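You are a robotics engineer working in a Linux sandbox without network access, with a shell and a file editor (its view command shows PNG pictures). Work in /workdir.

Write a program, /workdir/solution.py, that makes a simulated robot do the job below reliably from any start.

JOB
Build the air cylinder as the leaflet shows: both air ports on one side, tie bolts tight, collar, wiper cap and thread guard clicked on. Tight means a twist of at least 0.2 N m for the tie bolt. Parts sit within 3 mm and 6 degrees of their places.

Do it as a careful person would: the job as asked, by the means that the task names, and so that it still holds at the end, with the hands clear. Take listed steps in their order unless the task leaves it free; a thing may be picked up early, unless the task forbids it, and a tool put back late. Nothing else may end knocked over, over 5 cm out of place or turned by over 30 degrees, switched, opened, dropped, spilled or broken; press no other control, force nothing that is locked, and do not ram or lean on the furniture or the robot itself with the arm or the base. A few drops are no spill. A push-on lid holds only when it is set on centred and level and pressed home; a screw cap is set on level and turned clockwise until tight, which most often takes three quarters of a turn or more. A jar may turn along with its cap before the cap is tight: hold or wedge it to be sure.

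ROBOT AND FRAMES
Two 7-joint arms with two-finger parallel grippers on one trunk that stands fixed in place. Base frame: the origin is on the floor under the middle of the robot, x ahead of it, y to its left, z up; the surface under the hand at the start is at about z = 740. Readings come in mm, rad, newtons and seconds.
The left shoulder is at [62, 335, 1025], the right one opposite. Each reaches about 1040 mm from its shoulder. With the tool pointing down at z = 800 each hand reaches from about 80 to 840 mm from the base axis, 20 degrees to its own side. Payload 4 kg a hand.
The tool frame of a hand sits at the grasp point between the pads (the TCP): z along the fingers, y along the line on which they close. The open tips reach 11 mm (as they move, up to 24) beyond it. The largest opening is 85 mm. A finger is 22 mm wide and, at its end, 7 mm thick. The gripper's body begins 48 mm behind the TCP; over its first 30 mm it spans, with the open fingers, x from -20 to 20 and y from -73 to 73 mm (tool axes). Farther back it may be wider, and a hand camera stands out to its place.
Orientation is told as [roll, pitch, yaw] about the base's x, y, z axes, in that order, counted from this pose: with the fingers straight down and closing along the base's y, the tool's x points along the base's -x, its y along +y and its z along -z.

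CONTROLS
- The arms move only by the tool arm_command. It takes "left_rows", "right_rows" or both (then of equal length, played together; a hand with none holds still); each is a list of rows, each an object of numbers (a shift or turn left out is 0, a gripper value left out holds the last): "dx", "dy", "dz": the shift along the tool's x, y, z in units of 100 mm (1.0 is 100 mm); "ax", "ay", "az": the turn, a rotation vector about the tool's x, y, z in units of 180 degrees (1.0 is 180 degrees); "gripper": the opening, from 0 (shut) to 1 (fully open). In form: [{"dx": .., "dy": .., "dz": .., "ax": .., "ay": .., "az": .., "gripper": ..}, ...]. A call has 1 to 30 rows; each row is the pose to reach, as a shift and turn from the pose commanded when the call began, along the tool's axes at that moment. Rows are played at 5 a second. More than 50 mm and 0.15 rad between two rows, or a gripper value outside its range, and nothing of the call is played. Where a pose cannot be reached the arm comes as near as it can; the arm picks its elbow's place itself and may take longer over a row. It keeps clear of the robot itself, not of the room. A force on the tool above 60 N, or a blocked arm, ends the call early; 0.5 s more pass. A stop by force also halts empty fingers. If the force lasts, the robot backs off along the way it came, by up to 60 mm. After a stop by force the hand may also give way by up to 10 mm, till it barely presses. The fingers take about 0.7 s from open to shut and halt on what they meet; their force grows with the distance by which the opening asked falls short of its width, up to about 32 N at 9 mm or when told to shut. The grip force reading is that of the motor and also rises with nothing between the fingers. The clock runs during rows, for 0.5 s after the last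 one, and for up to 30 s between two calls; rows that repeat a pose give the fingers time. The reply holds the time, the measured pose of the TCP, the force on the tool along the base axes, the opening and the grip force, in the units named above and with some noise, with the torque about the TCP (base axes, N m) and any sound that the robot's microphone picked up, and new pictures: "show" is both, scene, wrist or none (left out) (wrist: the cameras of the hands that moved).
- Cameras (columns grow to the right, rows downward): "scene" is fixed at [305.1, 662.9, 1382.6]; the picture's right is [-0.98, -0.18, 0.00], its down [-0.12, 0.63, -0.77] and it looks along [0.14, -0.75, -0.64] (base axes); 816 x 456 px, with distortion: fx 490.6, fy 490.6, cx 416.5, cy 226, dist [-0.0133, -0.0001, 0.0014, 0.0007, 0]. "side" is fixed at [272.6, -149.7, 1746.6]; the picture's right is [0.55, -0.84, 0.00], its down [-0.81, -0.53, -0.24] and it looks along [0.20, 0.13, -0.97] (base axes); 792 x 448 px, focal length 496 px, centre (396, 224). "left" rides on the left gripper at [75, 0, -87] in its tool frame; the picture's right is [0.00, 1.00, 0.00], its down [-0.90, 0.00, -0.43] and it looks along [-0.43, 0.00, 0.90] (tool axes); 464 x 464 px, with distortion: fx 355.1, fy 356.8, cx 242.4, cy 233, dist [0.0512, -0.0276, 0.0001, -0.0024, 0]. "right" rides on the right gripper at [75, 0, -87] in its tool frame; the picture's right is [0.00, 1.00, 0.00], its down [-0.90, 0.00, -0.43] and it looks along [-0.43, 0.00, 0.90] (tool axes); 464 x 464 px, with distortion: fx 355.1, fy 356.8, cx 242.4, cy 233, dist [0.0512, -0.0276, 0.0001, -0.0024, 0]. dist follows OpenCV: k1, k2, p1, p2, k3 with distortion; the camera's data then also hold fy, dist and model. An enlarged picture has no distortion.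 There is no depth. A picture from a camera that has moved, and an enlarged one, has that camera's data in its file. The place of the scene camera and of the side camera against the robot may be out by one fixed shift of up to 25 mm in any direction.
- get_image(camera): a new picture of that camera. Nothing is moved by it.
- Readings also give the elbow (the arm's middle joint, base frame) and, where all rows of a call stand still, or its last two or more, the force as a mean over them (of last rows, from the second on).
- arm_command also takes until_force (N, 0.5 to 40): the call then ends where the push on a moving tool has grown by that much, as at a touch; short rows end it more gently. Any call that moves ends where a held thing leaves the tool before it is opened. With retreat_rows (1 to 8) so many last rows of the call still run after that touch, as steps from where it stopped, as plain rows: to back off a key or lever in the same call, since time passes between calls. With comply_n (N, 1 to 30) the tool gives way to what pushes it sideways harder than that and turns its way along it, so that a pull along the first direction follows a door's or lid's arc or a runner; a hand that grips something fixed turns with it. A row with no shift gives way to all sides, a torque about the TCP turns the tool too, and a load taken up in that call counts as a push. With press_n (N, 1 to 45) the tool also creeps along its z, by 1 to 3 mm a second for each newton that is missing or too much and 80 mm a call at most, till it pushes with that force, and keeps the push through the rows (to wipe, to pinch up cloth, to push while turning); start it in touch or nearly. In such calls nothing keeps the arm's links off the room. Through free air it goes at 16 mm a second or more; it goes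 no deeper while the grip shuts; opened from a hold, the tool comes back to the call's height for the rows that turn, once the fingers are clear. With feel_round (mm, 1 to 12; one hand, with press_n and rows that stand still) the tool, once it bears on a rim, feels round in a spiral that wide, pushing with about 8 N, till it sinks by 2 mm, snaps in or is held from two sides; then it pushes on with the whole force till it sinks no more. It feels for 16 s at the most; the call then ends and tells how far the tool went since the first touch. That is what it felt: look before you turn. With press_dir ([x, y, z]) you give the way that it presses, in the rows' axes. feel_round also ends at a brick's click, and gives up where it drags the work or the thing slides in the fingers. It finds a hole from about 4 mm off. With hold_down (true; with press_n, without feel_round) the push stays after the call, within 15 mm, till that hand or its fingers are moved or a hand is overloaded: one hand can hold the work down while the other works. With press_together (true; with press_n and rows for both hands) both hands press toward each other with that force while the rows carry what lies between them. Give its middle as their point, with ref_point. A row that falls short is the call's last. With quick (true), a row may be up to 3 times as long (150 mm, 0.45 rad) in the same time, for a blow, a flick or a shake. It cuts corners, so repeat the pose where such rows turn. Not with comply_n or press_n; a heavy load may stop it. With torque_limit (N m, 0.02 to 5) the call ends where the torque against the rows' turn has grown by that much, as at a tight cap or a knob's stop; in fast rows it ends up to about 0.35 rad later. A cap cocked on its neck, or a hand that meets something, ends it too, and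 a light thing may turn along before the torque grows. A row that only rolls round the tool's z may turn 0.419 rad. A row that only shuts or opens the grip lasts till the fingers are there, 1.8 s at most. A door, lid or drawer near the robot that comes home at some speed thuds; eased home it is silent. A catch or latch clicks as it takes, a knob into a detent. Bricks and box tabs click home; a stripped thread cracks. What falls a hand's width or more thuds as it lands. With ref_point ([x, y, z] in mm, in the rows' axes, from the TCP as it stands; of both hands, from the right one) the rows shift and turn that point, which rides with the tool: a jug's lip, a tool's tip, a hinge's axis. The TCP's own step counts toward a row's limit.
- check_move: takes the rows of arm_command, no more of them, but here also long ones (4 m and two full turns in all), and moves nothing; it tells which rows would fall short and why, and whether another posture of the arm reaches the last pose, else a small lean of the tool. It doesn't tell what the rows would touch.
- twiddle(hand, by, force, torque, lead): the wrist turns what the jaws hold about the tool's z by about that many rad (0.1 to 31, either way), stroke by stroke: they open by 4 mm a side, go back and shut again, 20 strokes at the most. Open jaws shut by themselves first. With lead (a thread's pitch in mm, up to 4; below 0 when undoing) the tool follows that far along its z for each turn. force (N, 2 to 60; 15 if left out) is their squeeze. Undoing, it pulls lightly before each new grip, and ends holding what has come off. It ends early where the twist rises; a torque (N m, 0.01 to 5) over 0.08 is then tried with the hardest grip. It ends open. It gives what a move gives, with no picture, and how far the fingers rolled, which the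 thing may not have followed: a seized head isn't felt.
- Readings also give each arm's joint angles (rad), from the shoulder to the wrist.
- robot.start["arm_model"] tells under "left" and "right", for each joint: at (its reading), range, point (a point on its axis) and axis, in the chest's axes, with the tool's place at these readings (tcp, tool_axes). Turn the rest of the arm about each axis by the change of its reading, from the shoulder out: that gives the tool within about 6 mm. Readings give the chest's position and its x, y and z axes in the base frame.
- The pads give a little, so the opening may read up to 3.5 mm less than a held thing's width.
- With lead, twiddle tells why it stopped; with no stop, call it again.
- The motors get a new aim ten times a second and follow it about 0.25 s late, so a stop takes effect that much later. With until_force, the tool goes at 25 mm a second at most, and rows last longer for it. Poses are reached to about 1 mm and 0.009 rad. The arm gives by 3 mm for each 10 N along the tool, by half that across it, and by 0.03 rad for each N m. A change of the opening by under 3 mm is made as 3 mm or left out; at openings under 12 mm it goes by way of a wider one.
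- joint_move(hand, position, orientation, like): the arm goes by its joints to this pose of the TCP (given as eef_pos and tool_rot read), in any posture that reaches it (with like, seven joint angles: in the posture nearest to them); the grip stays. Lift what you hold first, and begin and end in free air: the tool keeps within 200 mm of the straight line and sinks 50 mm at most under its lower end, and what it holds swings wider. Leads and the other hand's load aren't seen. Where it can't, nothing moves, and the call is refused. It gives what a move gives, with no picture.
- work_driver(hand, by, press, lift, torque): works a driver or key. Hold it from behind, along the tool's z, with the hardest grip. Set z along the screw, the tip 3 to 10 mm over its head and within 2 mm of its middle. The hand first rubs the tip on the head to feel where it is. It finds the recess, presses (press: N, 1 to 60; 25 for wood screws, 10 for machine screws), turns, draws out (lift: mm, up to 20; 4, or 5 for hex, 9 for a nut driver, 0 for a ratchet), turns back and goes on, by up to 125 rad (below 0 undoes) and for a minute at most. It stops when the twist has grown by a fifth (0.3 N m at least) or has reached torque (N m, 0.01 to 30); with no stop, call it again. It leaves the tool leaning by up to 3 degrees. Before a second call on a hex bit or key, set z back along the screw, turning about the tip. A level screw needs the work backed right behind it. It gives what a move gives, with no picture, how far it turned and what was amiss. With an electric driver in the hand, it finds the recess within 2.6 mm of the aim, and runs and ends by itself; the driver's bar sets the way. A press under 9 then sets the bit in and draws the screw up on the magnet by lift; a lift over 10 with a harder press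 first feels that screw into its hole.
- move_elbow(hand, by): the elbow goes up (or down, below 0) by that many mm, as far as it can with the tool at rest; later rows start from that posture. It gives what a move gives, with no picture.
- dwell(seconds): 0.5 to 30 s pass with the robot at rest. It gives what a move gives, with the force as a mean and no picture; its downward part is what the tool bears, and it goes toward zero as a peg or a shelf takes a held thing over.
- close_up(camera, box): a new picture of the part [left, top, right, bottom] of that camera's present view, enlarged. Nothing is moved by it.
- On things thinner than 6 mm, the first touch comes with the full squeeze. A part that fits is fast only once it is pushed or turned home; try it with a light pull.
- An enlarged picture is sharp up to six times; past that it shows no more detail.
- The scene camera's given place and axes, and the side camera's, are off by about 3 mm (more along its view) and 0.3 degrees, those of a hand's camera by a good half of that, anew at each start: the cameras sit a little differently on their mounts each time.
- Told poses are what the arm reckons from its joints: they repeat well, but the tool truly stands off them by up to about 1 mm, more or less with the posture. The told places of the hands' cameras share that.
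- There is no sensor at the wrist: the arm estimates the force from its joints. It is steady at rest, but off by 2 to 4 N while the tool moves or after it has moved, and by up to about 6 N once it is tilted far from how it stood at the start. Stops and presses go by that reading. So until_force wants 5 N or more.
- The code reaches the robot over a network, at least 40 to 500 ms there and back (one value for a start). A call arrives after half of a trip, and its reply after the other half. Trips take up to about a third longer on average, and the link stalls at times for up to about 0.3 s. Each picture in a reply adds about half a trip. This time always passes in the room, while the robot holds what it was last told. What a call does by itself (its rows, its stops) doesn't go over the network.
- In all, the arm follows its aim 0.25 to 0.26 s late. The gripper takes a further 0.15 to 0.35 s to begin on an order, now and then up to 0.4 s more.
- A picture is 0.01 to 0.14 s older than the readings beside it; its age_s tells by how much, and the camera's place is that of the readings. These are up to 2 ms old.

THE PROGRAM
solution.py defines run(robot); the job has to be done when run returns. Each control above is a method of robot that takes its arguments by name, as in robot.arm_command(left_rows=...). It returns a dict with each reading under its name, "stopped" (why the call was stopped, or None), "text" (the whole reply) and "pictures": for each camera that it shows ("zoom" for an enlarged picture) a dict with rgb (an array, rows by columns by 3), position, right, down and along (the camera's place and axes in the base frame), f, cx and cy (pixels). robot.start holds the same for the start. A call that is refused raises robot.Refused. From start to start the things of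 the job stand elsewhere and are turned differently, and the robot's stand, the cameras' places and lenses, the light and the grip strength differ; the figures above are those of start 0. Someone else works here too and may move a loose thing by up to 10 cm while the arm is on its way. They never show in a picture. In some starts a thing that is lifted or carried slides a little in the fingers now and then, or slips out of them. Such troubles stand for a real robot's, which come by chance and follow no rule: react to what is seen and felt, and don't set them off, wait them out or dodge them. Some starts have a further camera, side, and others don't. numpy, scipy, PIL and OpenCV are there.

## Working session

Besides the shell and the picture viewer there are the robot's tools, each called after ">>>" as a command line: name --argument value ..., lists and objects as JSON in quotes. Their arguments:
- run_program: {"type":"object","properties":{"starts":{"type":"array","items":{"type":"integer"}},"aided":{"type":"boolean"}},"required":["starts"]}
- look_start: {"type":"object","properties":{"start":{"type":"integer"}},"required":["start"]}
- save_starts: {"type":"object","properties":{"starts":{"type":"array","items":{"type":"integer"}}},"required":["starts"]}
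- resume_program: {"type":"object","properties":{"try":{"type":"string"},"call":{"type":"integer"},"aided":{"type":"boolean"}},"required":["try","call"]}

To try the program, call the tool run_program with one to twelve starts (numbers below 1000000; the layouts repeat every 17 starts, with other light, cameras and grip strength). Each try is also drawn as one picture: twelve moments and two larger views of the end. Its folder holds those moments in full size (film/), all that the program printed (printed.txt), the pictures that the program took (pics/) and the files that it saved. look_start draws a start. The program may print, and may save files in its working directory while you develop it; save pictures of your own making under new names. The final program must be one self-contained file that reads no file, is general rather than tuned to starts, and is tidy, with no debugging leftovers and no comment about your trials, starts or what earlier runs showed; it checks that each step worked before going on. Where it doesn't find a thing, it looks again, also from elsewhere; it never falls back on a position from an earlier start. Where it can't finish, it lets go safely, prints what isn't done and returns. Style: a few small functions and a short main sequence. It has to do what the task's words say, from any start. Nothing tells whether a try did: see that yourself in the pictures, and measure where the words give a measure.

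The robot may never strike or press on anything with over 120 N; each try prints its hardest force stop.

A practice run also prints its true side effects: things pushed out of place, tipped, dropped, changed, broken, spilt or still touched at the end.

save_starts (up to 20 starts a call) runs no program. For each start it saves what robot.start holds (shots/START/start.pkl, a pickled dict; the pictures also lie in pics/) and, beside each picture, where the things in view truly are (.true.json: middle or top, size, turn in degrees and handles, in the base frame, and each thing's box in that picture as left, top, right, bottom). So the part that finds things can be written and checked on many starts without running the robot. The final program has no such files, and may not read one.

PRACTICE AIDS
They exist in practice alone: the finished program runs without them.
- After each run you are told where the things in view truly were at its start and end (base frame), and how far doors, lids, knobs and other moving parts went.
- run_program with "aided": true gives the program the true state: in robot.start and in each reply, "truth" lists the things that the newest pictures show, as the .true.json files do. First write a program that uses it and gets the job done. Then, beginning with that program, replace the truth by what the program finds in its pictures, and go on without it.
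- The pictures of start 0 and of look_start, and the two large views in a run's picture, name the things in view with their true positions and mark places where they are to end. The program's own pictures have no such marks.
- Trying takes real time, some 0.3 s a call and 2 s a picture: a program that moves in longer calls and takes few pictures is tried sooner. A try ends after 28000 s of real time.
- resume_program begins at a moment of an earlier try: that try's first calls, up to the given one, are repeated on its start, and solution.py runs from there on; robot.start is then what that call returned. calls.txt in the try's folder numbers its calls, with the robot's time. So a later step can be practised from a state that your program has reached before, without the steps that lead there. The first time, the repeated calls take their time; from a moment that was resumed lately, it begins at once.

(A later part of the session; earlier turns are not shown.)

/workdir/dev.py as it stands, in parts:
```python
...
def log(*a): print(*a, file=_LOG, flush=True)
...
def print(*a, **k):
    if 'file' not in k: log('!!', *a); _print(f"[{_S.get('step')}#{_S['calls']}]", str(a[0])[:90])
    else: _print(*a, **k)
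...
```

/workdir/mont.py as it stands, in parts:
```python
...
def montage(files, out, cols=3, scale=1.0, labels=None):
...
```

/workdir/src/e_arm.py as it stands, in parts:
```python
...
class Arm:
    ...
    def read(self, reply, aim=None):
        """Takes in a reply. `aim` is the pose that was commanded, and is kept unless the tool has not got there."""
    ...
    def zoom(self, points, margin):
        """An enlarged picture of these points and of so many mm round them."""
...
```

```bash
cd /workdir; cat dev.py build.py ed.py lg.sh sf.py x2.py
```

```text
# ================= development only
import time as _time, pickle as _pickle, base64 as _b64, traceback as _tb, os as _os
np.set_printoptions(precision=2, suppress=True, linewidth=250)
_LOG = open('log.txt', 'w'); _S = dict(calls=0, t=0, depth=0)
def log(*a): print(*a, file=_LOG, flush=True)
def _deg(Q): return np.degrees([-Q[1, 2], Q[0, 2], heading(Q)]).round(1)
class _Robot:
    def __init__(s, r): s.r = r; s.start = r.start; s.Refused = r.Refused
    def __getattr__(s, name):
        def call(**kw):
            _S['calls'] += 1
            try: r = getattr(s.r, name)(**kw)
            except s.r.Refused as e:
                log(f"  #{_S['calls']} {name} REFUSED {e}"); raise
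            _S.setdefault('replies', {})[_S['calls']] = (name, {k: ({c: {x: y for x, y in p.items() if x != 'rgb'} for c, p in v.items()} if k == 'pictures' else v) for k, v in r.items()})
            _S['t'] = r.get('t', _S['t']); h = kw.get('hand') or kw.get('camera') or ('left' if 'left_rows' in kw else 'right')
            if name in ('close_up', 'get_image'): log(f"  #{_S['calls']} {name} {h}")
            else:
                extra = ' '.join(f'{k}={kw[k]}' for k in ('until_force', 'press_n', 'by') if k in kw)
                log(f"  #{_S['calls']} {name[:5]} {h[0]} t{r['t']} n{len(kw.get(h + '_rows', []))} {extra} p{r[h + '_eef_pos']} F{r[h + '_force']} w{r[h + '_width']}",
                    *([f"rolled {r['fingers rolled']}"] if 'fingers rolled' in r else []), *(['STOP ' + r['stopped'][:70]] if r['stopped'] else []), *([f"HEARD {r['heard']}"] if r.get('heard') else []))
            return r
        return call
_read = Arm.read
def _read2(self, reply, aim=None):
    old = getattr(self, 'aim', None)
    try: return _read(self, reply, aim)
    finally:
        if aim and old and not reply['stopped']: _S.setdefault('errs', []).append((np.linalg.norm(aim[0] - old[0]), *(self.at - aim[0]), *Rotation.from_matrix(self.R @ aim[1].T).as_rotvec()))
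        if 'short' in reply['text'] or 'not reach' in reply['text']: log('   TEXT', [l for l in reply['text'].split('\n') if 'short' in l])
Arm.read = _read2
_fit = View.fit
def _fit2(self, shape, at, Q, *a, **k):
    r = _fit(self, shape, at, Q, *a, **k); name = [n for n in SHAPES if SHAPES[n] is shape][0]; p = Part(name, r[0], r[1])
    try: extra = f'col {colour_match(self, p):.2f} vis {self.in_sight(p):.2f}'
    except Exception: extra = ''
    log(f"    fit {name} {r[0]} moved {r[0] - at} rot {_deg(r[1])} score {r[2]:.2f} {extra}")
    _S.setdefault('fits', []).append((_S['calls'], name, at, Q, r[0], r[1], r[2], self.eye, self.axes, self.grey, np.packbits(self.hidden)))
    return r
View.fit = _fit2
def _wrap(name, show):
    f = globals()[name]
    def g(*a, **k):
        log(f'>> {name}', show(*a, **k)); r = f(*a, **k)
        if name in ('inspect',): log(f'<< {name}', r and (r.at - a[1]().at, _deg(r.Q @ a[1]().Q.T)))
        if name in ('survey',):
            log('<< survey missing', r, 'rack', a[0].bench.rack[0], '; '.join(f'{p.name} {p.at.round()} {tilt(p.Q):.2f}' for p in a[0].bench.built + a[0].bench.loose))
        if name == 'calibrate': log('<< cal', a[1].correction)
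        if name == 'measure_load': log('<< load', a[0].load.at, 'world tilt', _deg(a[0].held().Q))
        if name == 'screw': log('<< screw', r)
        return r
    globals()[name] = g
def _lean(plan, part): return round(float(np.arccos(-tool_pose(plan.grasp, part)[1][2, 2])), 2)
_wrap('pick', lambda c, part, plan: f'{part.name} {part.at} {plan.arm.hand} cost {plan.cost:.1f} lean {_lean(plan, part)} rise {plan.rise:.0f}')
_wrap('put', lambda c, plan, goal, entry, r: f'goal {goal().at} entry {entry:.0f}')
for _n in ('inspect', 'survey', 'calibrate', 'measure_load', 'screw', 'press_home', 'set_aside'): _wrap(_n, lambda *a, **k: '')
_persist = persist
def _dump(cell):
    b = cell.bench; P = lambda L: [(p.name, p.at.tolist(), p.Q.tolist()) for p in L]
    return dict(rack=[x.tolist() for x in b.rack], leaflet=[x.tolist() for x in b.leaflet], loose=P(b.loose), built=P(b.built),
                arms=[(a.correction.tolist(), a.grey.tolist(), a.mount.tolist(), {k: a.lens[k] for k in ('f', 'cx', 'cy')}) for a in cell.arms])
def persist(cell, task, *args):
    _S['step'] = _S.get('step', -1) + 1
    if RESUME and _S['step'] < RESUME['step']: return
    if RESUME and _S['step'] == RESUME['step']:
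        b = cell.bench; P = lambda L: [Part(n, np.array(a), np.array(Q)) for n, a, Q in L]
        b.rack, b.leaflet = [tuple(map(np.array, RESUME[k])) for k in ('rack', 'leaflet')]; b.loose, b.built = P(RESUME['loose']), P(RESUME['built'])
        for a, (c, g, m, l) in zip(cell.arms, RESUME['arms']): a.correction, a.grey, a.mount = np.array(c), np.array(g), np.array(m)
    log(f"==== step {_S['step']} {task.__name__} {args} call {_S['calls']} t {_S['t']} real {_time.time() - _S['t0']:.0f}")
    if cell.bench.rack: _S.setdefault('states', {})[_S['step']] = dict(_dump(cell), step=_S['step'], call=_S['calls'])
    if _S['step'] > LAST: raise Trouble('stop')
    if task is tighten and SKIP: return
    return _persist(cell, task, *args)
_print = print
def print(*a, **k):
    if 'file' not in k: log('!!', *a); _print(f"[{_S.get('step')}#{_S['calls']}]", str(a[0])[:90])
    else: _print(*a, **k)
_run = run
_judge = judge
def judge(view, part, reach):
    r = _judge(view, part, reach)
    if reach in (0.7, 2.5): _S.setdefault('judged', []).append((r[0], r[1], view))
    return r
_inspect = inspect
def inspect(cell, goal):
    _S['judged'] = []; r = _inspect(cell, goal)
    if _S['judged']:
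        s, p, v = max(_S['judged'], key=lambda t: t[0]); log(f'   judged {s:.2f} dz {p.at[2] - goal().at[2]:.1f} col {colour_match(v, p):.2f} vis {v.in_sight(p):.2f}')
        if r is None: _S.setdefault('fits', []).append((_S['calls'], p.name, goal().at, p.Q, p.at, p.Q, s, v.eye, v.axes, v.grey, np.packbits(v.hidden)))
    return r
def run(robot):
    _S['t0'] = _time.time()
    if RESUME:
        _S['calls'] = RESUME['call']
        robot.start['pictures'] = {h: dict(RESUME['arms'][i][3], rgb=np.zeros((464, 464, 3))) for i, h in enumerate(('left', 'right'))}
    try: _run(_Robot(robot))
    except Exception:
        log(_tb.format_exc()); _print(_tb.format_exc()[-500:])
    _pickle.dump({k: _S.get(k) for k in ('fits', 'states', 'errs', 'replies')}, open('dev.pkl', 'wb'))
    _print('t', _S['t'], 'real', round(_time.time() - _S['t0']), 'calls', _S['calls'])
# usage: build.py [final] [skip] [last=N] [resume=runs/dir:step]
import sys,glob,pickle
a=dict((x.split('=')+[1])[:2] for x in sys.argv[1:])
s=''.join(open(f).read() for f in sorted(glob.glob('/workdir/src/*.py')))
if 'final' not in a:
    res=None
    if 'resume' in a:
        d,k=a['resume'].split(':'); res=pickle.load(open(d+'/dev.pkl','rb'))['states'][int(k)]; print('resume at call',res['call'])
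    s+=f"\n\nSKIP={'skip' in a}; LAST={a.get('last',99)}; RESUME={res!r}\n"+open('/workdir/dev.py').read()
    if 'extra' in a: s+=open(a['extra']).read()
compile(s,'solution.py','exec'); open('/workdir/solution.py','w').write(s); print(len(s.split('\n')),'lines')
def sub(p,a,b,n=1):
    s=open(p).read(); assert a in s,(p,a); open(p,'w').write(s.replace(a,b) if n==0 else s.replace(a,b,n))
def between(p,a,b,new):
    s=open(p).read(); i=s.index(a); j=s.index(b,i) if b else len(s); open(p,'w').write(s[:i]+new+s[j:])
A_,B_,C_,D_,E_,F_,G_,H_=['/workdir/src/'+n for n in ('a_geometry.py','b_view.py','c_find.py','d_bench.py','e_arm.py','f_plan.py','g_moves.py','h_job.py')]
#!/bin/bash
# lg.sh run_start from to
d=$(ls -d runs/${1/_/_start})
awk -v a=$2 -v b=$3 '/^  #/{c=substr($1,2)+0} c>=a && c<=b' $d/log.txt | sed -e 's/arm_c/c/; s/until_force=/uf/; s/  */ /g' | cut -c1-${4:-170}
# show fits: sf.py runs/dir [from] [to] [name]
import sys,ol,pickle,cv2,numpy as np,glob
from mont import montage
g=ol.src()
def fits(d,lo=0,hi=1e9,name=''):
    D=pickle.load(open(d+'/dev.pkl','rb')); zs=sorted(glob.glob(d+'/pics/*zoom.png'),key=lambda f:int(f.split('/')[-1].split('_')[0]))
    calls=[int(l.split()[0].strip('#')) for l in open(d+'/log.txt') if l.split()[1:2]==['close_up']]
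    zs=zs[len(zs)-len(calls):]
    for f in D['fits']:
        if lo<=f[0]<=hi and name in f[1] and f[0] in calls:
            v=g['View'](ol.load(zs[calls.index(f[0])])); v.eye,v.axes,v.grey=f[7:10]; v.hidden=np.unpackbits(f[10])[:v.hidden.size].reshape(v.hidden.shape).copy()
            yield f,v
if __name__=='__main__':
    ims,labs=[],[]
    for spec in sys.argv[1:]:
        a=spec.split(':'); d=glob.glob('runs/'+a[0].replace('_','_*')+'*')[0]
        for f,v in fits(d,int(a[1]) if a[1:] else 0,int(a[2]) if a[2:] else int(a[1]) if a[1:] else 1e9,a[3] if a[3:] else ''):
            im=ol.draw(v,[(g['SHAPES'][f[1]],f[4],f[5],(0,255,0))],1.0)
            cs=cv2.findContours(v.hidden,cv2.RETR_EXTERNAL,cv2.CHAIN_APPROX_SIMPLE)[0]; cv2.drawContours(im,cs,-1,(0,0,255),1)
            ims.append(im); labs.append(f'{a[0]} #{f[0]} {f[1]} {f[6]:.2f}')
    n=len(ims); montage(ims,'m1.png',min(n,3 if n<=9 else 4),1.0 if n<=9 else 0.8,labs); print(n)


_put0 = put
def put(cell, plan, goal, entry, recipe):
    _S['plan'] = plan; _S['load'] = plan.arm.load
    return _put0(cell, plan, goal, entry, recipe)
def mount(cell, again, name, height, corner=None):
    def goal(): return seat(cell.bench, name, height, corner)
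    fetch(cell, goal)
    plan = _S['plan']; arm = plan.arm; load = _S['load']; res = []
    def pose(h): return tool_pose(load, goal().raised(h - height), plan.spin)
    def zz():
        r = cell.robot.get_image(camera='scene'); b = cell.bench.base.at
        return [round(t.get('middle', t.get('centre'))[2] - 740) for t in (r['truth']['things'] if isinstance(r['truth'], dict) else r['truth']) if t['name'] == name and gap(t.get('middle', t.get('centre')), b) < 15]
    R = pose(0)[1]; ey = R[:, 1]; ex = np.cross(ey, UP)
    for kind, a, b in VARIANTS:
        log('-- variant', kind, a, b)
        arm.move(pose(height + 0.3)[0], R, step=5, opening=62, touch=8); arm.grip(0); w = arm.width
        arm.move(pose(95)[0], step=6); off = a * ex + b * ey
        arm.move(pose(95)[0] + off); arm.move(pose(80)[0] + off, step=2, touch=5)
        z1 = arm.at[2] - pose(0)[0][2]; z2 = z1
        if kind == 'F' and z1 > 84:
            arm.play([arm.aim] * 3, press_n=8, press_dir=(-UP @ arm.R).tolist(), feel_round=3); z2 = arm.at[2] - pose(0)[0][2]
            log(_S['replies'][_S['calls']][1]['text'][-300:])
        arm.grip(62); z = zz(); res.append(f'{kind}({a},{b}) w{w} touch{z1:.1f}>{z2:.1f} z{z}')
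        if z and z[0] > height + 9:
            arm.rise(25); part = inspect(cell, goal); res[-1] += f' seen {part and ((part.at - goal().at).round(1), round(np.degrees(tilt(part.Q))))}'
            if part: press_home(cell, part, goal()); z = zz(); res[-1] += f' pressed z{z}'
            if not z or z[0] > height + 9: break
            cell.travel(arm, pose(150)[0], R, 62)
        log(res[-1])
    _print('\n'.join(res)); raise SystemExit
_run1 = run
def run(robot):
    try: _run1(robot)
    except SystemExit: _pickle.dump({k: _S.get(k) for k in ('fits', 'states', 'errs', 'replies')}, open('dev.pkl', 'wb'))
VARIANTS = [('R', 0, 0), ('R', 1.2, 0), ('R', -1.2, 0), ('R', 0, 1.2), ('R', 0, -1.2), ('F', 2.5, 0), ('F', -2.5, 0), ('F', 0, 2.5), ('F', 0, -2.5), ('R', 2.2, 0), ('R', -2.2, 0), ('R', 0, 2.2), ('R', 0, -2.2)]
```

View /workdir/start0/pics/000_scene.png

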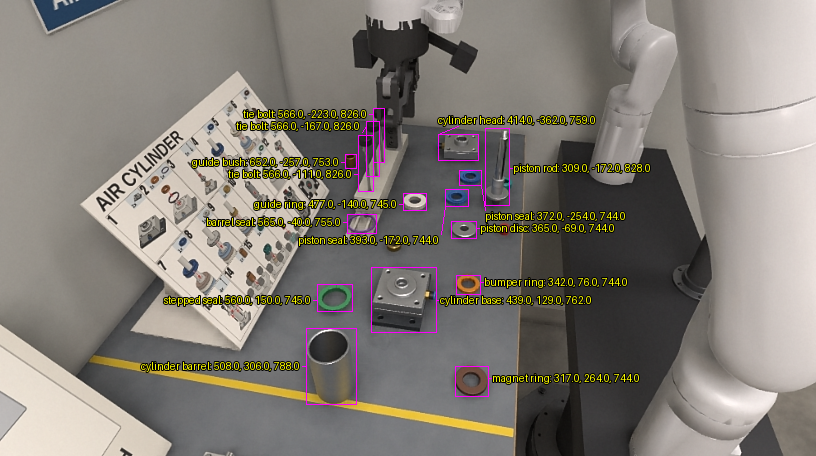

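```bash
cd /workdir; ls runs | tail -30; ls runs/035_start41 runs/035_start41/film; grep -n "====" runs/035_start41/log.txt; ./lg.sh 035_41 434 520 190
```

```text
026_start27
026_start29
026_start30
026_start32
026_start33
027_start34
028_start34
028_start35
029_start34
029_start35
029_start36
029_start37
030_start34
030_start35
030_start36
030_start37
031_start34
032_start34
032_start35
032_start36
032_start37
033_start34
033_start35
033_start36
033_start37
034_start36
035_start38
035_start39
035_start40
035_start41
runs/035_start41:
calls.txt
dev.pkl
film
film.png
log.txt
pics
printed.txt
solution.py

runs/035_start41/film:
00_0s.png
01_77s.png
02_120s.png
03_190s.png
04_305s.png
05_430s.png
06_656s.png
07_863s.png
08_1075s.png
09_1345s.png
10_1580s.png
11_1910s.png
1:==== step 0 get_ready () call 0 t 0 real 0
108:==== step 1 mount ('barrel seal', 34) call 85 t 230.3 real 99
159:==== step 2 mount ('bumper ring', 40) call 122 t 322.4 real 132
195:==== step 3 mount ('piston rod', 24.5) call 145 t 372.4 real 152
231:==== step 4 mount ('piston seal', 53.7) call 168 t 433.8 real 175
275:==== step 5 mount ('guide ring', 63) call 198 t 506.7 real 203
312:==== step 6 mount ('magnet ring', 73) call 222 t 560.8 real 224
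352:==== step 7 mount ('piston seal', 81) call 249 t 630.2 real 249
396:==== step 8 mount ('piston disc', 89.7) call 280 t 708.4 real 283
432:==== step 9 mount ('collar', 98) call 303 t 770.1 real 310
497:==== step 10 mount ('barrel', 38) call 348 t 917.0 real 370
547:==== step 11 mount ('stepped seal', 128) call 384 t 999.7 real 402
582:==== step 12 mount ('head', 131) call 406 t 1057.6 real 429
624:==== step 13 mount ('tie bolt', 30, 0) call 434 t 1143.8 real 466
664:==== step 14 mount ('tie bolt', 30, 2) call 461 t 1212.6 real 498
 #434 close_up right
 fit head [437.42 -41.31 871.09] moved [0.1 0.06 0.09] rot [-0. -0.1 80.6] score 0.65 col 1.00 vis 0.87
<< inspect (array([ 0.6 , -0.34, 0.09]), array([-0. , -0.1, 0.4]))
 judged 0.57 dz 0.0 col 0.99 vis 0.87
==== step 13 mount ('tie bolt', 30, 0) call 434 t 1143.8 real 466
>> pick tie bolt [ 716. -325.5 745. ] right cost 0.9 lean 0.0 rise 0
 #435 joint r t1156.6 n0 p[716.3, -325.7, 970.2] F[-1.2, -0.2, -0.2] w85.2
 #436 c r t1158.2 n2 uf12 p[716.1, -325.8, 968.5] F[-1.7, -0.3, 0.2] w38.4
 #437 close_up right
 fit tie bolt [ 715.6 -323.92 743.66] moved [-0.4 1.58 -1.34] rot [-0. 0. 0.] score 0.58 col 1.00 vis 0.69
 #438 c r t1160.0 n2 p[715.2, -324.2, 957.3] F[-1.8, -0.1, 0.9] w38.4
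 #439 c r t1163.2 n12 uf6 p[715.7, -323.9, 917.1] F[-0.3, 1.5, 0.1] w38.4
 #440 c r t1165.1 n4 p[715.6, -323.9, 917.2] F[-0.3, 1.5, 0.5] w24.8
 #441 c r t1167.1 n6 p[715.4, -324.0, 937.5] F[-0.9, 0.3, -1.2] w24.8
 #442 c r t1168.7 n4 p[715.4, -324.0, 967.6] F[-1.3, -0.1, -1.2] w24.8
>> put goal [412.12 -6.47 770. ] entry 897
 #443 c r t1170.1 n3 p[715.7, -323.8, 1008.4] F[-0.9, 0.0, -1.6] w24.8
 #444 c r t1171.5 n3 p[715.5, -324.1, 1050.8] F[-2.0, 0.9, -0.5] w24.8
 #445 c r t1172.9 n3 p[715.3, -323.7, 1091.6] F[-1.6, 0.5, -2.4] w24.8
 #446 c r t1174.3 n3 p[715.6, -323.9, 1133.4] F[-1.6, 1.8, -0.9] w24.8
 #447 joint r t1177.1 n0 p[411.3, -6.5, 1134.4] F[-3.0, -0.1, -1.0] w24.8
 #448 c r t1180.2 n3 uf12 p[412.5, -6.4, 1082.6] F[-0.9, -0.2, -1.1] w24.8
>> measure_load 
 #449 close_up right
 fit tie bolt [414.82 -12.25 908.66] moved [ 2.77 -5.28 -0.41] rot [-2.4 -1.2 20.7] score 0.64 col 0.00 vis 0.42
 #450 close_up right
<< load [ -3.6 0.94 174.09] world tilt [ 0.4 0.7 20.7]
 #451 close_up right
 fit head [437.64 -41.37 870.9 ] moved [ 0.83 -0.4 -0.1 ] rot [-0. -0. 80.5] score 0.76 col 0.99 vis 0.99
 #452 c r t1183.0 n2 p[413.3, -7.5, 1075.8] F[-1.8, 0.6, -0.9] w24.8
 #453 c r t1189.8 n30 uf6 p[413.5, -7.3, 987.2] F[-2.2, 1.7, 0.1] w24.8
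 #454 c r t1193.8 n16 uf6 p[413.1, -5.8, 942.3] F[-2.1, 2.4, 0.1] w24.8
 #455 c r t1195.7 n4 p[413.4, -7.3, 942.3] F[-1.5, -0.2, -1.5] w38.4
 #456 c r t1197.5 n5 p[413.7, -7.0, 967.5] F[-1.8, 0.2, -0.8] w38.4
>> inspect 
 #457 c r t1198.9 n2 p[413.4, -7.7, 971.0] F[-2.7, -0.1, -0.9] w38.4
 #458 joint r t1210.6 n0 p[367.8, -6.9, 1033.5] F[-1.8, 1.1, -1.1] w38.4
 #459 c r t1212.6 n2 uf12 p[367.8, -6.7, 1033.5] F[-2.1, 1.3, -2.0] w85.2
 #460 close_up right
 fit head [436.93 -41.36 871.12] moved [-0.71 0.02 0.12] rot [-0. -0. 80.3] score 0.58 col 0.87 vis 0.88
 #461 close_up right
 fit tie bolt [413.68 -6.38 769.93] moved [ 1.39 -0.14 1.43] rot [-0.1 -0.9 80.3] score 0.35 col 1.00 vis 0.48
<< inspect (array([ 1.29, 0.36, -0.07]), array([-0.1, -0.9, -0. ]))
 judged 0.24 dz -1.5 col 1.00 vis 0.48
==== step 14 mount ('tie bolt', 30, 2) call 461 t 1212.6 real 498
>> pick tie bolt [ 716. -381.5 745. ] right cost 0.9 lean 0.07 rise 0
 #462 joint r t1220.7 n0 p[714.8, -381.9, 971.9] F[-1.2, 1.2, -1.0] w85.2
 #463 c r t1222.4 n2 uf12 p[715.0, -381.5, 969.4] F[-0.9, 0.5, -0.8] w39.3
 #464 close_up right
 fit tie bolt [ 715.99 -379.16 744.4 ] moved [-0.01 2.34 -0.6 ] rot [ 0. -0. -0.] score 0.37 col 1.00 vis 0.73
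 #465 c r t1224.2 n2 p[714.1, -379.3, 958.6] F[-1.6, 0.5, -1.1] w39.3
 #466 c r t1227.5 n12 uf6 p[714.5, -379.5, 918.1] F[-1.4, 0.2, -1.0] w39.3
 #467 c r t1229.6 n4 p[714.5, -379.5, 918.5] F[-1.4, 0.2, -0.5] w24.8
 #468 c r t1231.6 n6 p[714.7, -379.5, 938.8] F[-2.4, 0.6, -2.5] w24.8
 #469 c r t1233.2 n4 p[714.2, -379.6, 968.5] F[-2.3, -0.1, -1.0] w24.8
>> put goal [461.47 -75.97 770. ] entry 897
 #470 c r t1234.6 n3 p[714.8, -379.7, 1009.4] F[-3.1, 0.1, -1.1] w24.8
 #471 c r t1236.1 n3 p[714.2, -379.3, 1051.7] F[-0.9, 0.4, -2.5] w24.8
 #472 c r t1237.5 n3 p[714.2, -379.6, 1092.7] F[-2.2, 0.3, -2.4] w24.8
 #473 c r t1238.8 n3 p[715.0, -379.6, 1133.7] F[-1.9, 1.1, -0.5] w24.8
 #474 joint r t1244.5 n0 p[460.2, -74.7, 1134.7] F[-0.7, 1.9, -1.3] w24.8
 #475 c r t1247.5 n3 uf12 p[459.9, -74.7, 1083.0] F[-1.2, 0.3, -1.2] w24.8
>> measure_load 
 #476 close_up right
 fit tie bolt [466.79 -80.63 907.66] moved [ 5.77 -5.55 -1.24] rot [ -1.9 -2.3 -54.4] score 0.51 col 0.99 vis 0.44
 #477 close_up right
<< load [-13.12 -1.47 175.04] world tilt [ 1. -0.1 -54.4]
 #478 close_up right
 fit head [437.29 -41.74 870.52] moved [ 0.36 -0.38 -0.48] rot [-0. 0. 80.2] score 0.78 col 0.96 vis 0.68
 #479 c r t1250.2 n2 p[461.1, -75.1, 1077.7] F[-0.7, 1.1, -0.9] w24.8
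 #480 c r t1256.9 n30 uf6 p[461.2, -75.1, 987.4] F[-1.2, 1.3, -1.0] w24.8
 #481 c r t1261.1 n16 uf6 p[460.8, -73.7, 943.6] F[-2.6, 1.4, -0.6] w24.8 STOP stopped in row 16 (right hand): the force on the tool changed by as mu
 #482 c r t1263.2 n4 p[460.8, -73.7, 943.6] F[-2.5, 0.7, -0.9] w38.7
 #483 c r t1265.0 n5 p[460.8, -74.0, 969.0] F[-1.7, -1.0, -0.2] w38.7
>> inspect 
 #484 joint r t1267.2 n0 p[450.0, -120.4, 1033.4] F[-1.1, 0.7, -0.1] w38.7
 #485 c r t1269.3 n2 uf12 p[449.9, -120.0, 1033.2] F[-1.1, 0.9, 0.1] w84.8
 #486 close_up right
 fit head [437.09 -41.32 870.29] moved [-0.2 0.41 -0.71] rot [-0. -0. 80.3] score 0.66 col 0.69 vis 0.78
 #487 close_up right
 fit tie bolt [458.49 -87.23 768.84] moved [ -3.01 -11.18 0.34] rot [-4.6 1.2 80.3] score 0.47 col 0.99 vis 0.47
<< inspect (array([ -3.11, -11.28, -1.16]), array([-4.6, 1.2, -0. ]))
 judged 0.23 dz -1.5 col 1.00 vis 0.47
!! Trouble: the tie bolt is not home
>> survey 
 #488 joint r t1277.2 n0 p[239.9, -330.1, 1119.8] F[-0.6, 0.7, -0.3] w84.8
 #489 c r t1278.3 n2 uf12 p[240.0, -330.1, 1119.7] F[-0.5, 0.7, -0.3] w84.8
 #490 joint l t1281.4 n0 p[420.3, 180.0, 1079.1] F[1.3, 1.4, 0.0] w85.2
 #491 c l t1282.5 n2 uf12 p[420.2, 180.4, 1079.3] F[1.2, 1.5, 0.2] w85.2
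 #492 get_image left
 #493 joint l t1285.6 n0 p[669.7, 179.9, 1078.6] F[1.4, 0.2, 0.7] w85.2
 #494 c l t1286.8 n2 uf12 p[669.6, 179.7, 1079.3] F[1.6, 0.2, 0.8] w85.2
 #495 get_image left
 #496 joint l t1290.6 n0 p[419.4, -79.7, 1079.2] F[1.8, 0.2, 0.8] w85.2
 #497 c l t1291.8 n2 uf12 p[419.9, -79.5, 1078.8] F[1.8, 0.2, 0.8] w85.2
 #498 get_image left
 #499 joint l t1296.6 n0 p[240.1, 329.5, 1120.1] F[3.1, -1.8, 0.2] w85.2
 #500 c l t1297.8 n2 uf12 p[240.1, 329.5, 1120.0] F[3.0, -1.9, 0.2] w85.2
 #501 joint r t1301.2 n0 p[670.1, -99.5, 1079.6] F[-0.5, 3.0, -0.8] w84.8
 #502 c r t1302.4 n2 uf12 p[669.9, -99.9, 1079.8] F[-0.4, 2.9, -1.0] w84.8
 #503 get_image right
 #504 joint r t1305.6 n0 p[689.8, -360.6, 1079.3] F[-3.0, 2.3, -2.2] w84.8
 #505 c r t1306.8 n2 uf12 p[689.9, -360.2, 1079.2] F[-3.0, 2.2, -2.2] w84.8
 #506 get_image right
 #507 joint r t1310.1 n0 p[419.2, -350.0, 1079.5] F[-1.1, 0.4, 1.3] w84.8
 #508 c r t1311.3 n2 uf12 p[419.5, -349.9, 1079.2] F[-1.0, 0.4, 1.2] w84.8
 #509 get_image right
<< survey missing ['tie bolt'] rack [ 716. -142.5 740. ] base [437. -41. 740.] 0.00; barrel seal [437. -41. 774.] 0.00; bumper ring [437. -41. 780.] 0.00; piston rod [437. -41. 764.] 0.00; p
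>> inspect 
 #510 joint r t1327.5 n0 p[449.9, -119.5, 1033.5] F[0.4, -1.3, 0.2] w84.8
 #511 c r t1328.6 n2 uf12 p[450.0, -119.6, 1033.8] F[0.4, -1.3, 0.2] w84.8
 #512 close_up right
 fit head [437.26 -41.65 870.36] moved [ 0.17 -0.32 -0.64] rot [-0. -0. 80.3] score 0.65 col 0.67 vis 0.80
 #513 close_up right
 fit tie bolt [458.5 -87.42 768.77] moved [ -3.17 -11.05 0.27] rot [-4.5 1.2 80.4] score 0.46 col 1.00 vis 0.48
<< inspect (array([ -3.27, -11.15, -1.23]), array([-4.5, 1.2, 0. ]))
 judged 0.22 dz -1.5 col 1.00 vis 0.48
!! Trouble: the tie bolt is not home
>> survey 
 #514 joint r t1336.5 n0 p[239.3, -329.3, 1119.9] F[-2.2, -0.3, -1.1] w84.8
 #515 c r t1337.7 n2 uf12 p[239.5, -329.3, 1119.8] F[-2.2, -0.3, -1.0] w84.8
 #516 joint l t1340.5 n0 p[369.9, 239.6, 1079.1] F[1.1, 0.5, 1.6] w85.2
 #517 c l t1341.7 n2 uf12 p[369.9, 239.8, 1079.3] F[1.2, 0.5, 1.6] w85.2
 #518 get_image left
 #519 joint l t1344.6 n0 p[620.3, 240.2, 1078.6] F[1.0, -1.2, 0.6] w85.2
 #520 c l t1345.8 n2 uf12 p[619.9, 240.1, 1079.0] F[0.6, -1.2, 0.6] w85.2
```

```bash
cd /workdir; cat ol.py mont.py; python3 sf.py 035_41:437:487:tie
```

```text
# offline helpers
import json,glob,os,time,numpy as np,cv2
from mont import montage
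from lay import truth
np.set_printoptions(precision=2,suppress=True,linewidth=200)
def src(*names):
    g={}
    exec(compile(''.join(open(f).read() for f in sorted(glob.glob('src/*.py')) if not names or os.path.basename(f)[0] in names),'all','exec'),g); return g
def load(f):
    f=f.replace('.png','').replace('.json','')
    p={k:(np.array(v) if isinstance(v,list) else v) for k,v in json.load(open(f+'.json')).items()}
    p['rgb']=cv2.imread(f+'.png')[:,:,::-1].copy(); return p
def surveys():
    for d in sorted(glob.glob('runs/025_*')+glob.glob('runs/026_*')):
        s=int(d.split('start')[1]); yield s,[load(f) for f in sorted(glob.glob(d+'/pics/*.png')) if '/000_' not in f]
NAMES={'cylinder base':'base','cylinder barrel':'barrel','cylinder head':'head'}
def true_parts(s):
    out=[]
    for t in truth(s%17):
        n=NAMES.get(t['name'],t['name']); c=np.array([*t['centre'][:2],t['foot_top_z'][0]],float); a=np.radians(t['yaw'])
        if n in('base','head'):
            out.append((n,c,a,t))
        else: out.append((n,c,a,t))
    return out
def draw(v,items,s=1.5):
    im=cv2.resize(v.told['rgb'][:,:,::-1],None,fx=s,fy=s,interpolation=cv2.INTER_CUBIC)
    for S,c,Q,col in items:
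        P,uv,n=v.outline(S,np.array(c,float),Q)
        for u in uv: cv2.circle(im,tuple(np.round(((u+0.5)*s-0.5)*8).astype(int)),7,col,-1,cv2.LINE_AA,3)
    return im
def all_surveys():
    seen=set()
    for d in sorted(glob.glob('runs/0[2-9]*')+glob.glob('runs/[1-9]*')):
        s=int(d.split('start')[1])
        if s<17 or s in seen or int(d[5:8])<25: continue
        fs=sorted([f for f in glob.glob(d+'/pics/*.png') if '/000_' not in f],key=lambda f:int(f.split('/')[-1].split('_')[0]))[:6]
        if len(fs)==6 and not any('zoom' in f or 'scene' in f for f in fs): seen.add(s); yield s,fs
import sys, cv2, numpy as np
def montage(files, out, cols=3, scale=1.0, labels=None):
    ims=[cv2.imread(f) if isinstance(f,str) else f for f in files]
    ims=[cv2.resize(i,None,fx=scale,fy=scale,interpolation=cv2.INTER_AREA if scale<1 else cv2.INTER_CUBIC) for i in ims]
    h=max(i.shape[0] for i in ims); w=max(i.shape[1] for i in ims)
    rows=(len(ims)+cols-1)//cols
    M=np.zeros((rows*h,cols*w,3),np.uint8)
    for k,i in enumerate(ims):
        r,c=divmod(k,cols); M[r*h:r*h+i.shape[0],c*w:c*w+i.shape[1]]=i
        lab=labels[k] if labels else (files[k].split('/')[-1][:-4] if isinstance(files[k],str) else str(k))
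        cv2.putText(M,lab,(c*w+4,r*h+14),0,0.45,(0,255,255),1)
    cv2.imwrite(out,M)
if __name__=='__main__':
    montage(sys.argv[4:],sys.argv[1],int(sys.argv[2]),float(sys.argv[3]))
6
```

View /workdir/m1.png

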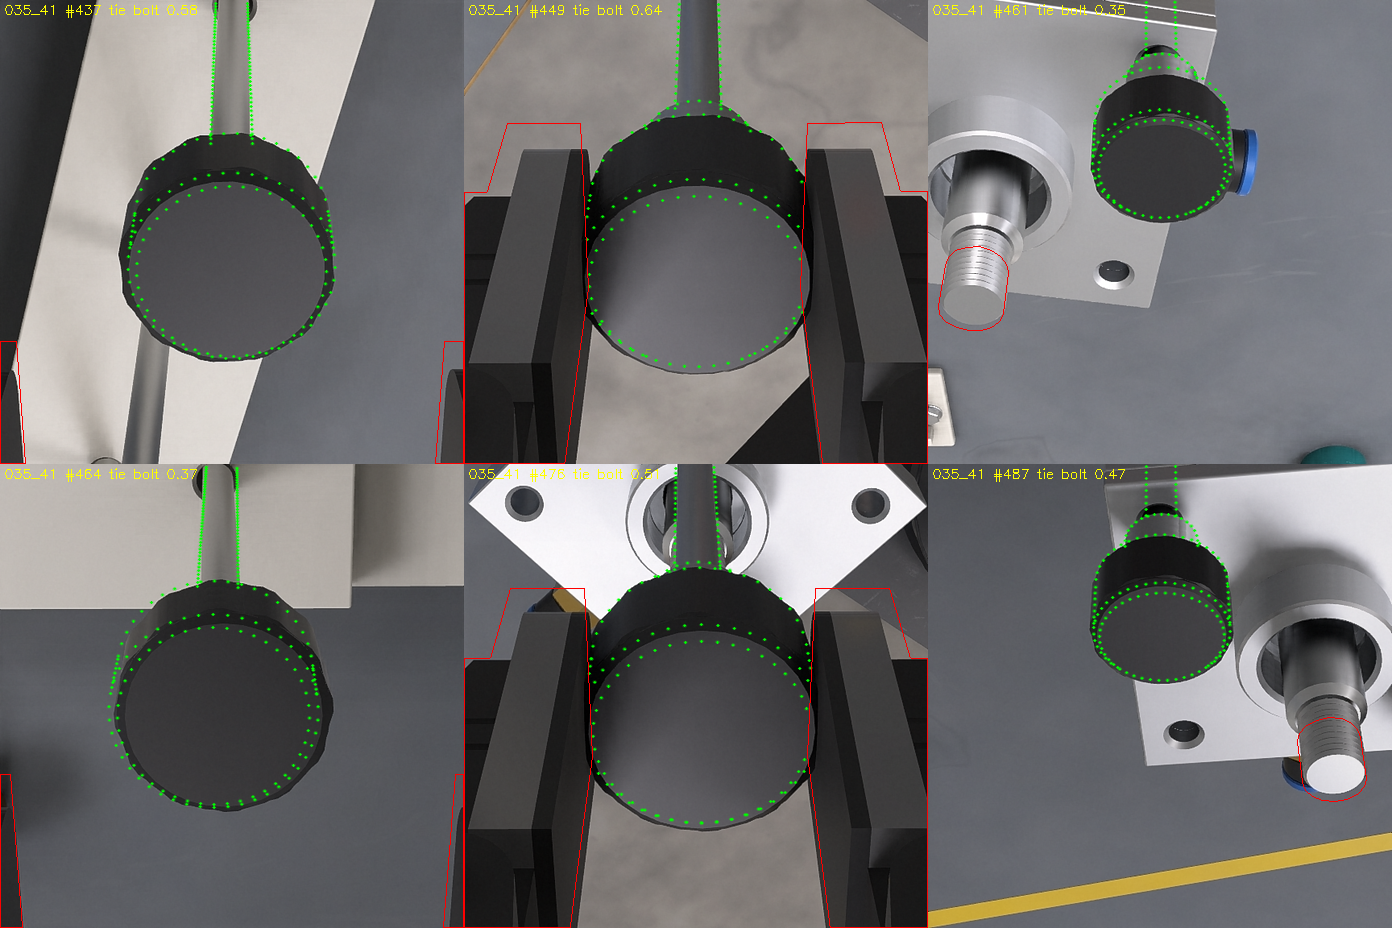

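```bash
cd /workdir; cat t12.py; grep -c "measure_load" runs/035_start3[89]/log.txt; python3 - <<'E'
import glob,cv2,sys
from mont import montage
ims=[];labs=[]
for d in sorted(glob.glob('runs/03[3-5]*')):
    L=open(d+'/log.txt').read().split('\n')
    zs=sorted(glob.glob(d+'/pics/*zoom.png'),key=lambda f:int(f.split('/')[-1].split('_')[0]))
    calls=[int(l.split()[0].strip('#')) for l in L if l.split()[1:2]==['close_up']]
    zs=zs[len(zs)-len(calls):]
    for i,l in enumerate(L):
        if l.startswith('>> measure_load') and i+3<len(L) and 'tie bolt' in L[i+2] and 'close_up' in L[i+3]:
            c=int(L[i+3].split()[0][1:]); ims.append(zs[calls.index(c)]); labs.append(f'{d[5:]} #{c}')
print(len(ims)); montage(ims[:24],'m1.png',6,0.5,labs[:24])
E
```

```text
# bolt tip searches
from ol import *
import pickle,sys,re
g=src(); globals().update(g)
def cases(d):
    D=pickle.load(open(d+'/dev.pkl','rb')); zs=sorted(glob.glob(d+'/pics/*zoom.png'),key=lambda f:int(f.split('/')[-1].split('_')[0]))
    L=open(d+'/log.txt').read().split('\n'); calls=[int(l.split()[0].strip('#')) for l in L if l.split()[1:2]==['close_up']]
    zs=zs[len(zs)-len(calls):]; st=list(D['states'].values())[-1]
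    for i,l in enumerate(L):
        if l.startswith('>> measure_load') and 'tie bolt' in L[i+2] and 'close_up' in L[i+3] and 'load' in L[i+4]:
            c=int(L[i+1].split()[0].strip('#')); hand=L[i+1].split()[2]; f=[f for f in D['fits'] if f[0]==c][0]
            corr,grey=[np.array(x) for x in st['arms'][hand=='right'][:2]]
            nxt=([x for x in L[i+5:i+14] if 'until_force=6' in x]+[''])[0]; miss='STOP' in nxt and ' n30 ' in nxt and float(re.search(r'p\[.*?, .*?, (.*?)\]',nxt).group(1))>1040
            yield c,f,View(load(zs[calls.index(c)]),corr,grey),View(load(zs[calls.index(c+1)]),corr,grey),miss
if __name__=='__main__':
  ims,labs=[],[]
  for d in ('runs/035_start38','runs/035_start39','runs/035_start41'):
    for c,f,v0,v,miss in cases(d):
        S=SHAPES['tie bolt']; knob=f[4]+154*f[5][:,2]; Q0=f[3]
        foot,sc=v.search(S,knob-154*Q0[:,2],Q0,10,pivot=154); Q=turn(np.cross(Q0[:,2],unit(knob-foot)))@Q0
        if miss or len(ims)%4==3: ims.append(draw(v,[(S,knob-154*Q[:,2],Q,(0,255,0))],1.0)); labs.append(f'{d[-2:]} #{c} {"MISS" if miss else "ok"} {sc:.2f}')
        print(d[-2:],c,miss,round(sc,2),end='; ')
  montage(ims[:12],'m1.png',4,0.8,labs)
runs/035_start38/log.txt:18
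runs/035_start39/log.txt:20
31
```

View /workdir/m1.png

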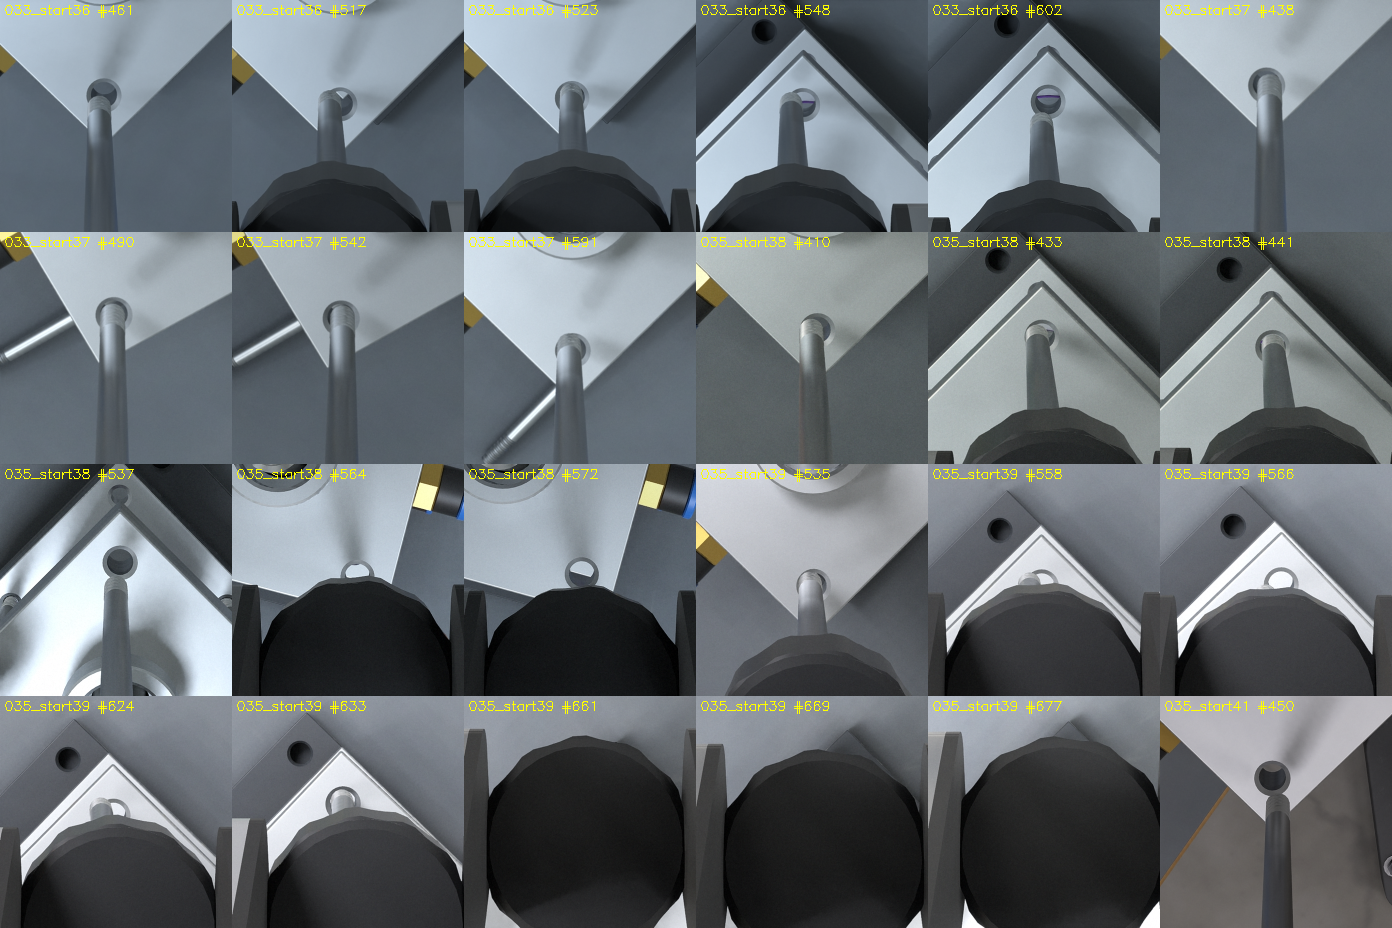

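```bash
cd /workdir; grep -n "pick tie bolt\|^!!\|fit tie" runs/035_start38/log.txt | cut -c1-170 | head -70
```

```text
582:>> pick tie bolt [ 564.5 -226.5  745. ] right cost 0.6 lean 0.15 rise 0
586:    fit tie bolt [ 566.14 -224.99  744.81] moved [ 1.64  1.51 -0.19] rot [ 0.  0. -0.] score 0.28 col 0.96 vis 0.85
598:    fit tie bolt [485.1   57.79 908.93] moved [-5.85 -5.4   0.31] rot [ -1.8   2.2 -27. ] score 0.41 col 0.96 vis 0.64
614:    fit tie bolt [488.38  52.1  768.27] moved [ -2.79 -11.07  -1.73] rot [  -4.5    0.9 -177.3] score 0.53 col 0.99 vis 0.48
618:>> pick tie bolt [ 564.5 -114.5  745. ] right cost 0.9 lean 0.3 rise 0
622:    fit tie bolt [ 566.65 -112.82  746.43] moved [2.15 1.68 1.43] rot [0. 0. 0.] score 0.34 col 0.98 vis 1.00
634:    fit tie bolt [548.19 127.38 908.89] moved [ 0.09  2.   -0.73] rot [  0.8   0.3 -26.8] score 0.59 col 0.91 vis 0.92
646:    fit tie bolt [548.65 126.69 907.54] moved [-0.65  0.3   0.68] rot [  0.4   0.3 -27. ] score 0.60 col 0.91 vis 0.94
663:    fit tie bolt [545.56 114.43 769.3 ] moved [ -2.19 -11.11  -2.2 ] rot [  -4.5    0.9 -176.5] score 0.52 col 0.99 vis 0.48
666:!! Trouble: the tie bolt is not home
697:    fit tie bolt [545.82 114.32 769.57] moved [ -1.9  -11.23  -1.93] rot [  -4.5    0.8 -176.7] score 0.54 col 1.00 vis 0.47
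701:>> pick tie bolt [542.36  -4.31 742.57] right cost 1.4 lean 0.02 rise 0
705:    fit tie bolt [550.24  -9.43 742.47] moved [ 7.88 -5.12 -0.09] rot [  32.6   -8.1 -107.8] score 0.13 col 0.99 vis 1.00
710:!! Trouble: the fingers missed the tie bolt
755:>> pick tie bolt [ 564.5 -170.5  745. ] left cost 1.9 lean 0.15 rise 0
759:    fit tie bolt [ 567.33 -168.35  745.58] moved [2.83 2.15 0.58] rot [ 0. -0. -0.] score 0.36 col 0.99 vis 0.95
774:    fit tie bolt [543.77  74.57 908.98] moved [-6.45  6.67  0.  ] rot [2.5 2.4 3.6] score 0.44 col 0.99 vis 0.65
791:    fit tie bolt [551.51  66.64 771.11] moved [ 1.77 -0.19  1.11] rot [  -0.    -1.  -176.5] score 0.40 col 0.99 vis 0.48
795:>> pick tie bolt [ 564.5 -282.5  745. ] left cost 2.3 lean 0.45 rise 0
799:    fit tie bolt [ 567.16 -280.56  747.36] moved [2.66 1.94 2.36] rot [ 0.  0. -0.] score 0.61 col 0.98 vis 1.00
814:    fit tie bolt [487.24 121.17 908.48] moved [ 0.31 -2.04  0.01] rot [-0.8  0.1  3.3] score 0.52 col 0.97 vis 0.91
826:    fit tie bolt [488.65 120.72 909.77] moved [ 0.91 -2.22  2.1 ] rot [-0.7 -0.6  3.7] score 0.54 col 0.96 vis 0.92
850:!! Trouble: the tie bolt is not seen on the cylinder
890:>> pick tie bolt [542.03  -3.07 741.25] left cost 1.8 lean 0.14 rise 0
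894:    fit tie bolt [549.47  -8.07 741.51] moved [ 7.44 -5.    0.26] rot [  33.4   -8.4 -106.3] score 0.19 col 0.00 vis 1.00
895:!! Trouble: the tie bolt is not where it was
936:>> pick tie bolt [542.27  -4.57 743.71] left cost 2.6 lean 0.04 rise 0
940:    fit tie bolt [548.91  -5.13 754.7 ] moved [ 6.64 -0.55 11.  ] rot [  51.2   -7.3 -102. ] score 0.10 col 0.99 vis 0.75
941:!! Trouble: the tie bolt is not where it was
982:>> pick tie bolt [589.59  -4.62 742.87] left cost 2.5 lean 0.2 rise 0
986:    fit tie bolt [585.8   -8.68 742.52] moved [-3.79 -4.07 -0.35] rot [ 38.5  10.8 -71.3] score 0.15 col 0.98 vis 1.00
991:!! Trouble: the fingers missed the tie bolt
1032:>> pick tie bolt [541.27  -3.85 742.46] left cost 1.7 lean 0.13 rise 0
1036:    fit tie bolt [543.63  -7.58 741.75] moved [ 2.35 -3.73 -0.71] rot [  32.7   -8.5 -107.8] score 0.17 col 0.81 vis 1.00
1041:!! Trouble: the fingers missed the tie bolt
1082:>> pick tie bolt [542.45  -4.92 743.51] left cost 2.7 lean 0.04 rise 0
1086:    fit tie bolt [549.29   1.97 750.56] moved [6.84 6.88 7.05] rot [  50.    -7.6 -103.3] score 0.07 col 0.97 vis 0.74
1087:!! Trouble: the tie bolt is not where it was
1128:>> pick tie bolt [541.49 -14.71 742.37] left cost 1.9 lean 0.19 rise 0
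1132:    fit tie bolt [548.73 -17.14 744.93] moved [ 7.24 -2.43  2.55] rot [  38.1   -6.3 -101.7] score 0.25 col 0.00 vis 1.00
1133:!! Trouble: the tie bolt is not where it was
1174:>> pick tie bolt [588.97  -4.01 742.55] left cost 2.3 lean 0.15 rise 0
1178:    fit tie bolt [587.55  -3.82 742.53] moved [-1.43  0.19 -0.03] rot [ 33.4   9.8 -70.1] score 0.17 col 0.98 vis 1.00
1183:!! Trouble: the fingers missed the tie bolt
1184:!! Not done: set in tie bolt 4; tighten the tie bolts; mount the guide bush; mount the wiper cap; mount the thread guard
```

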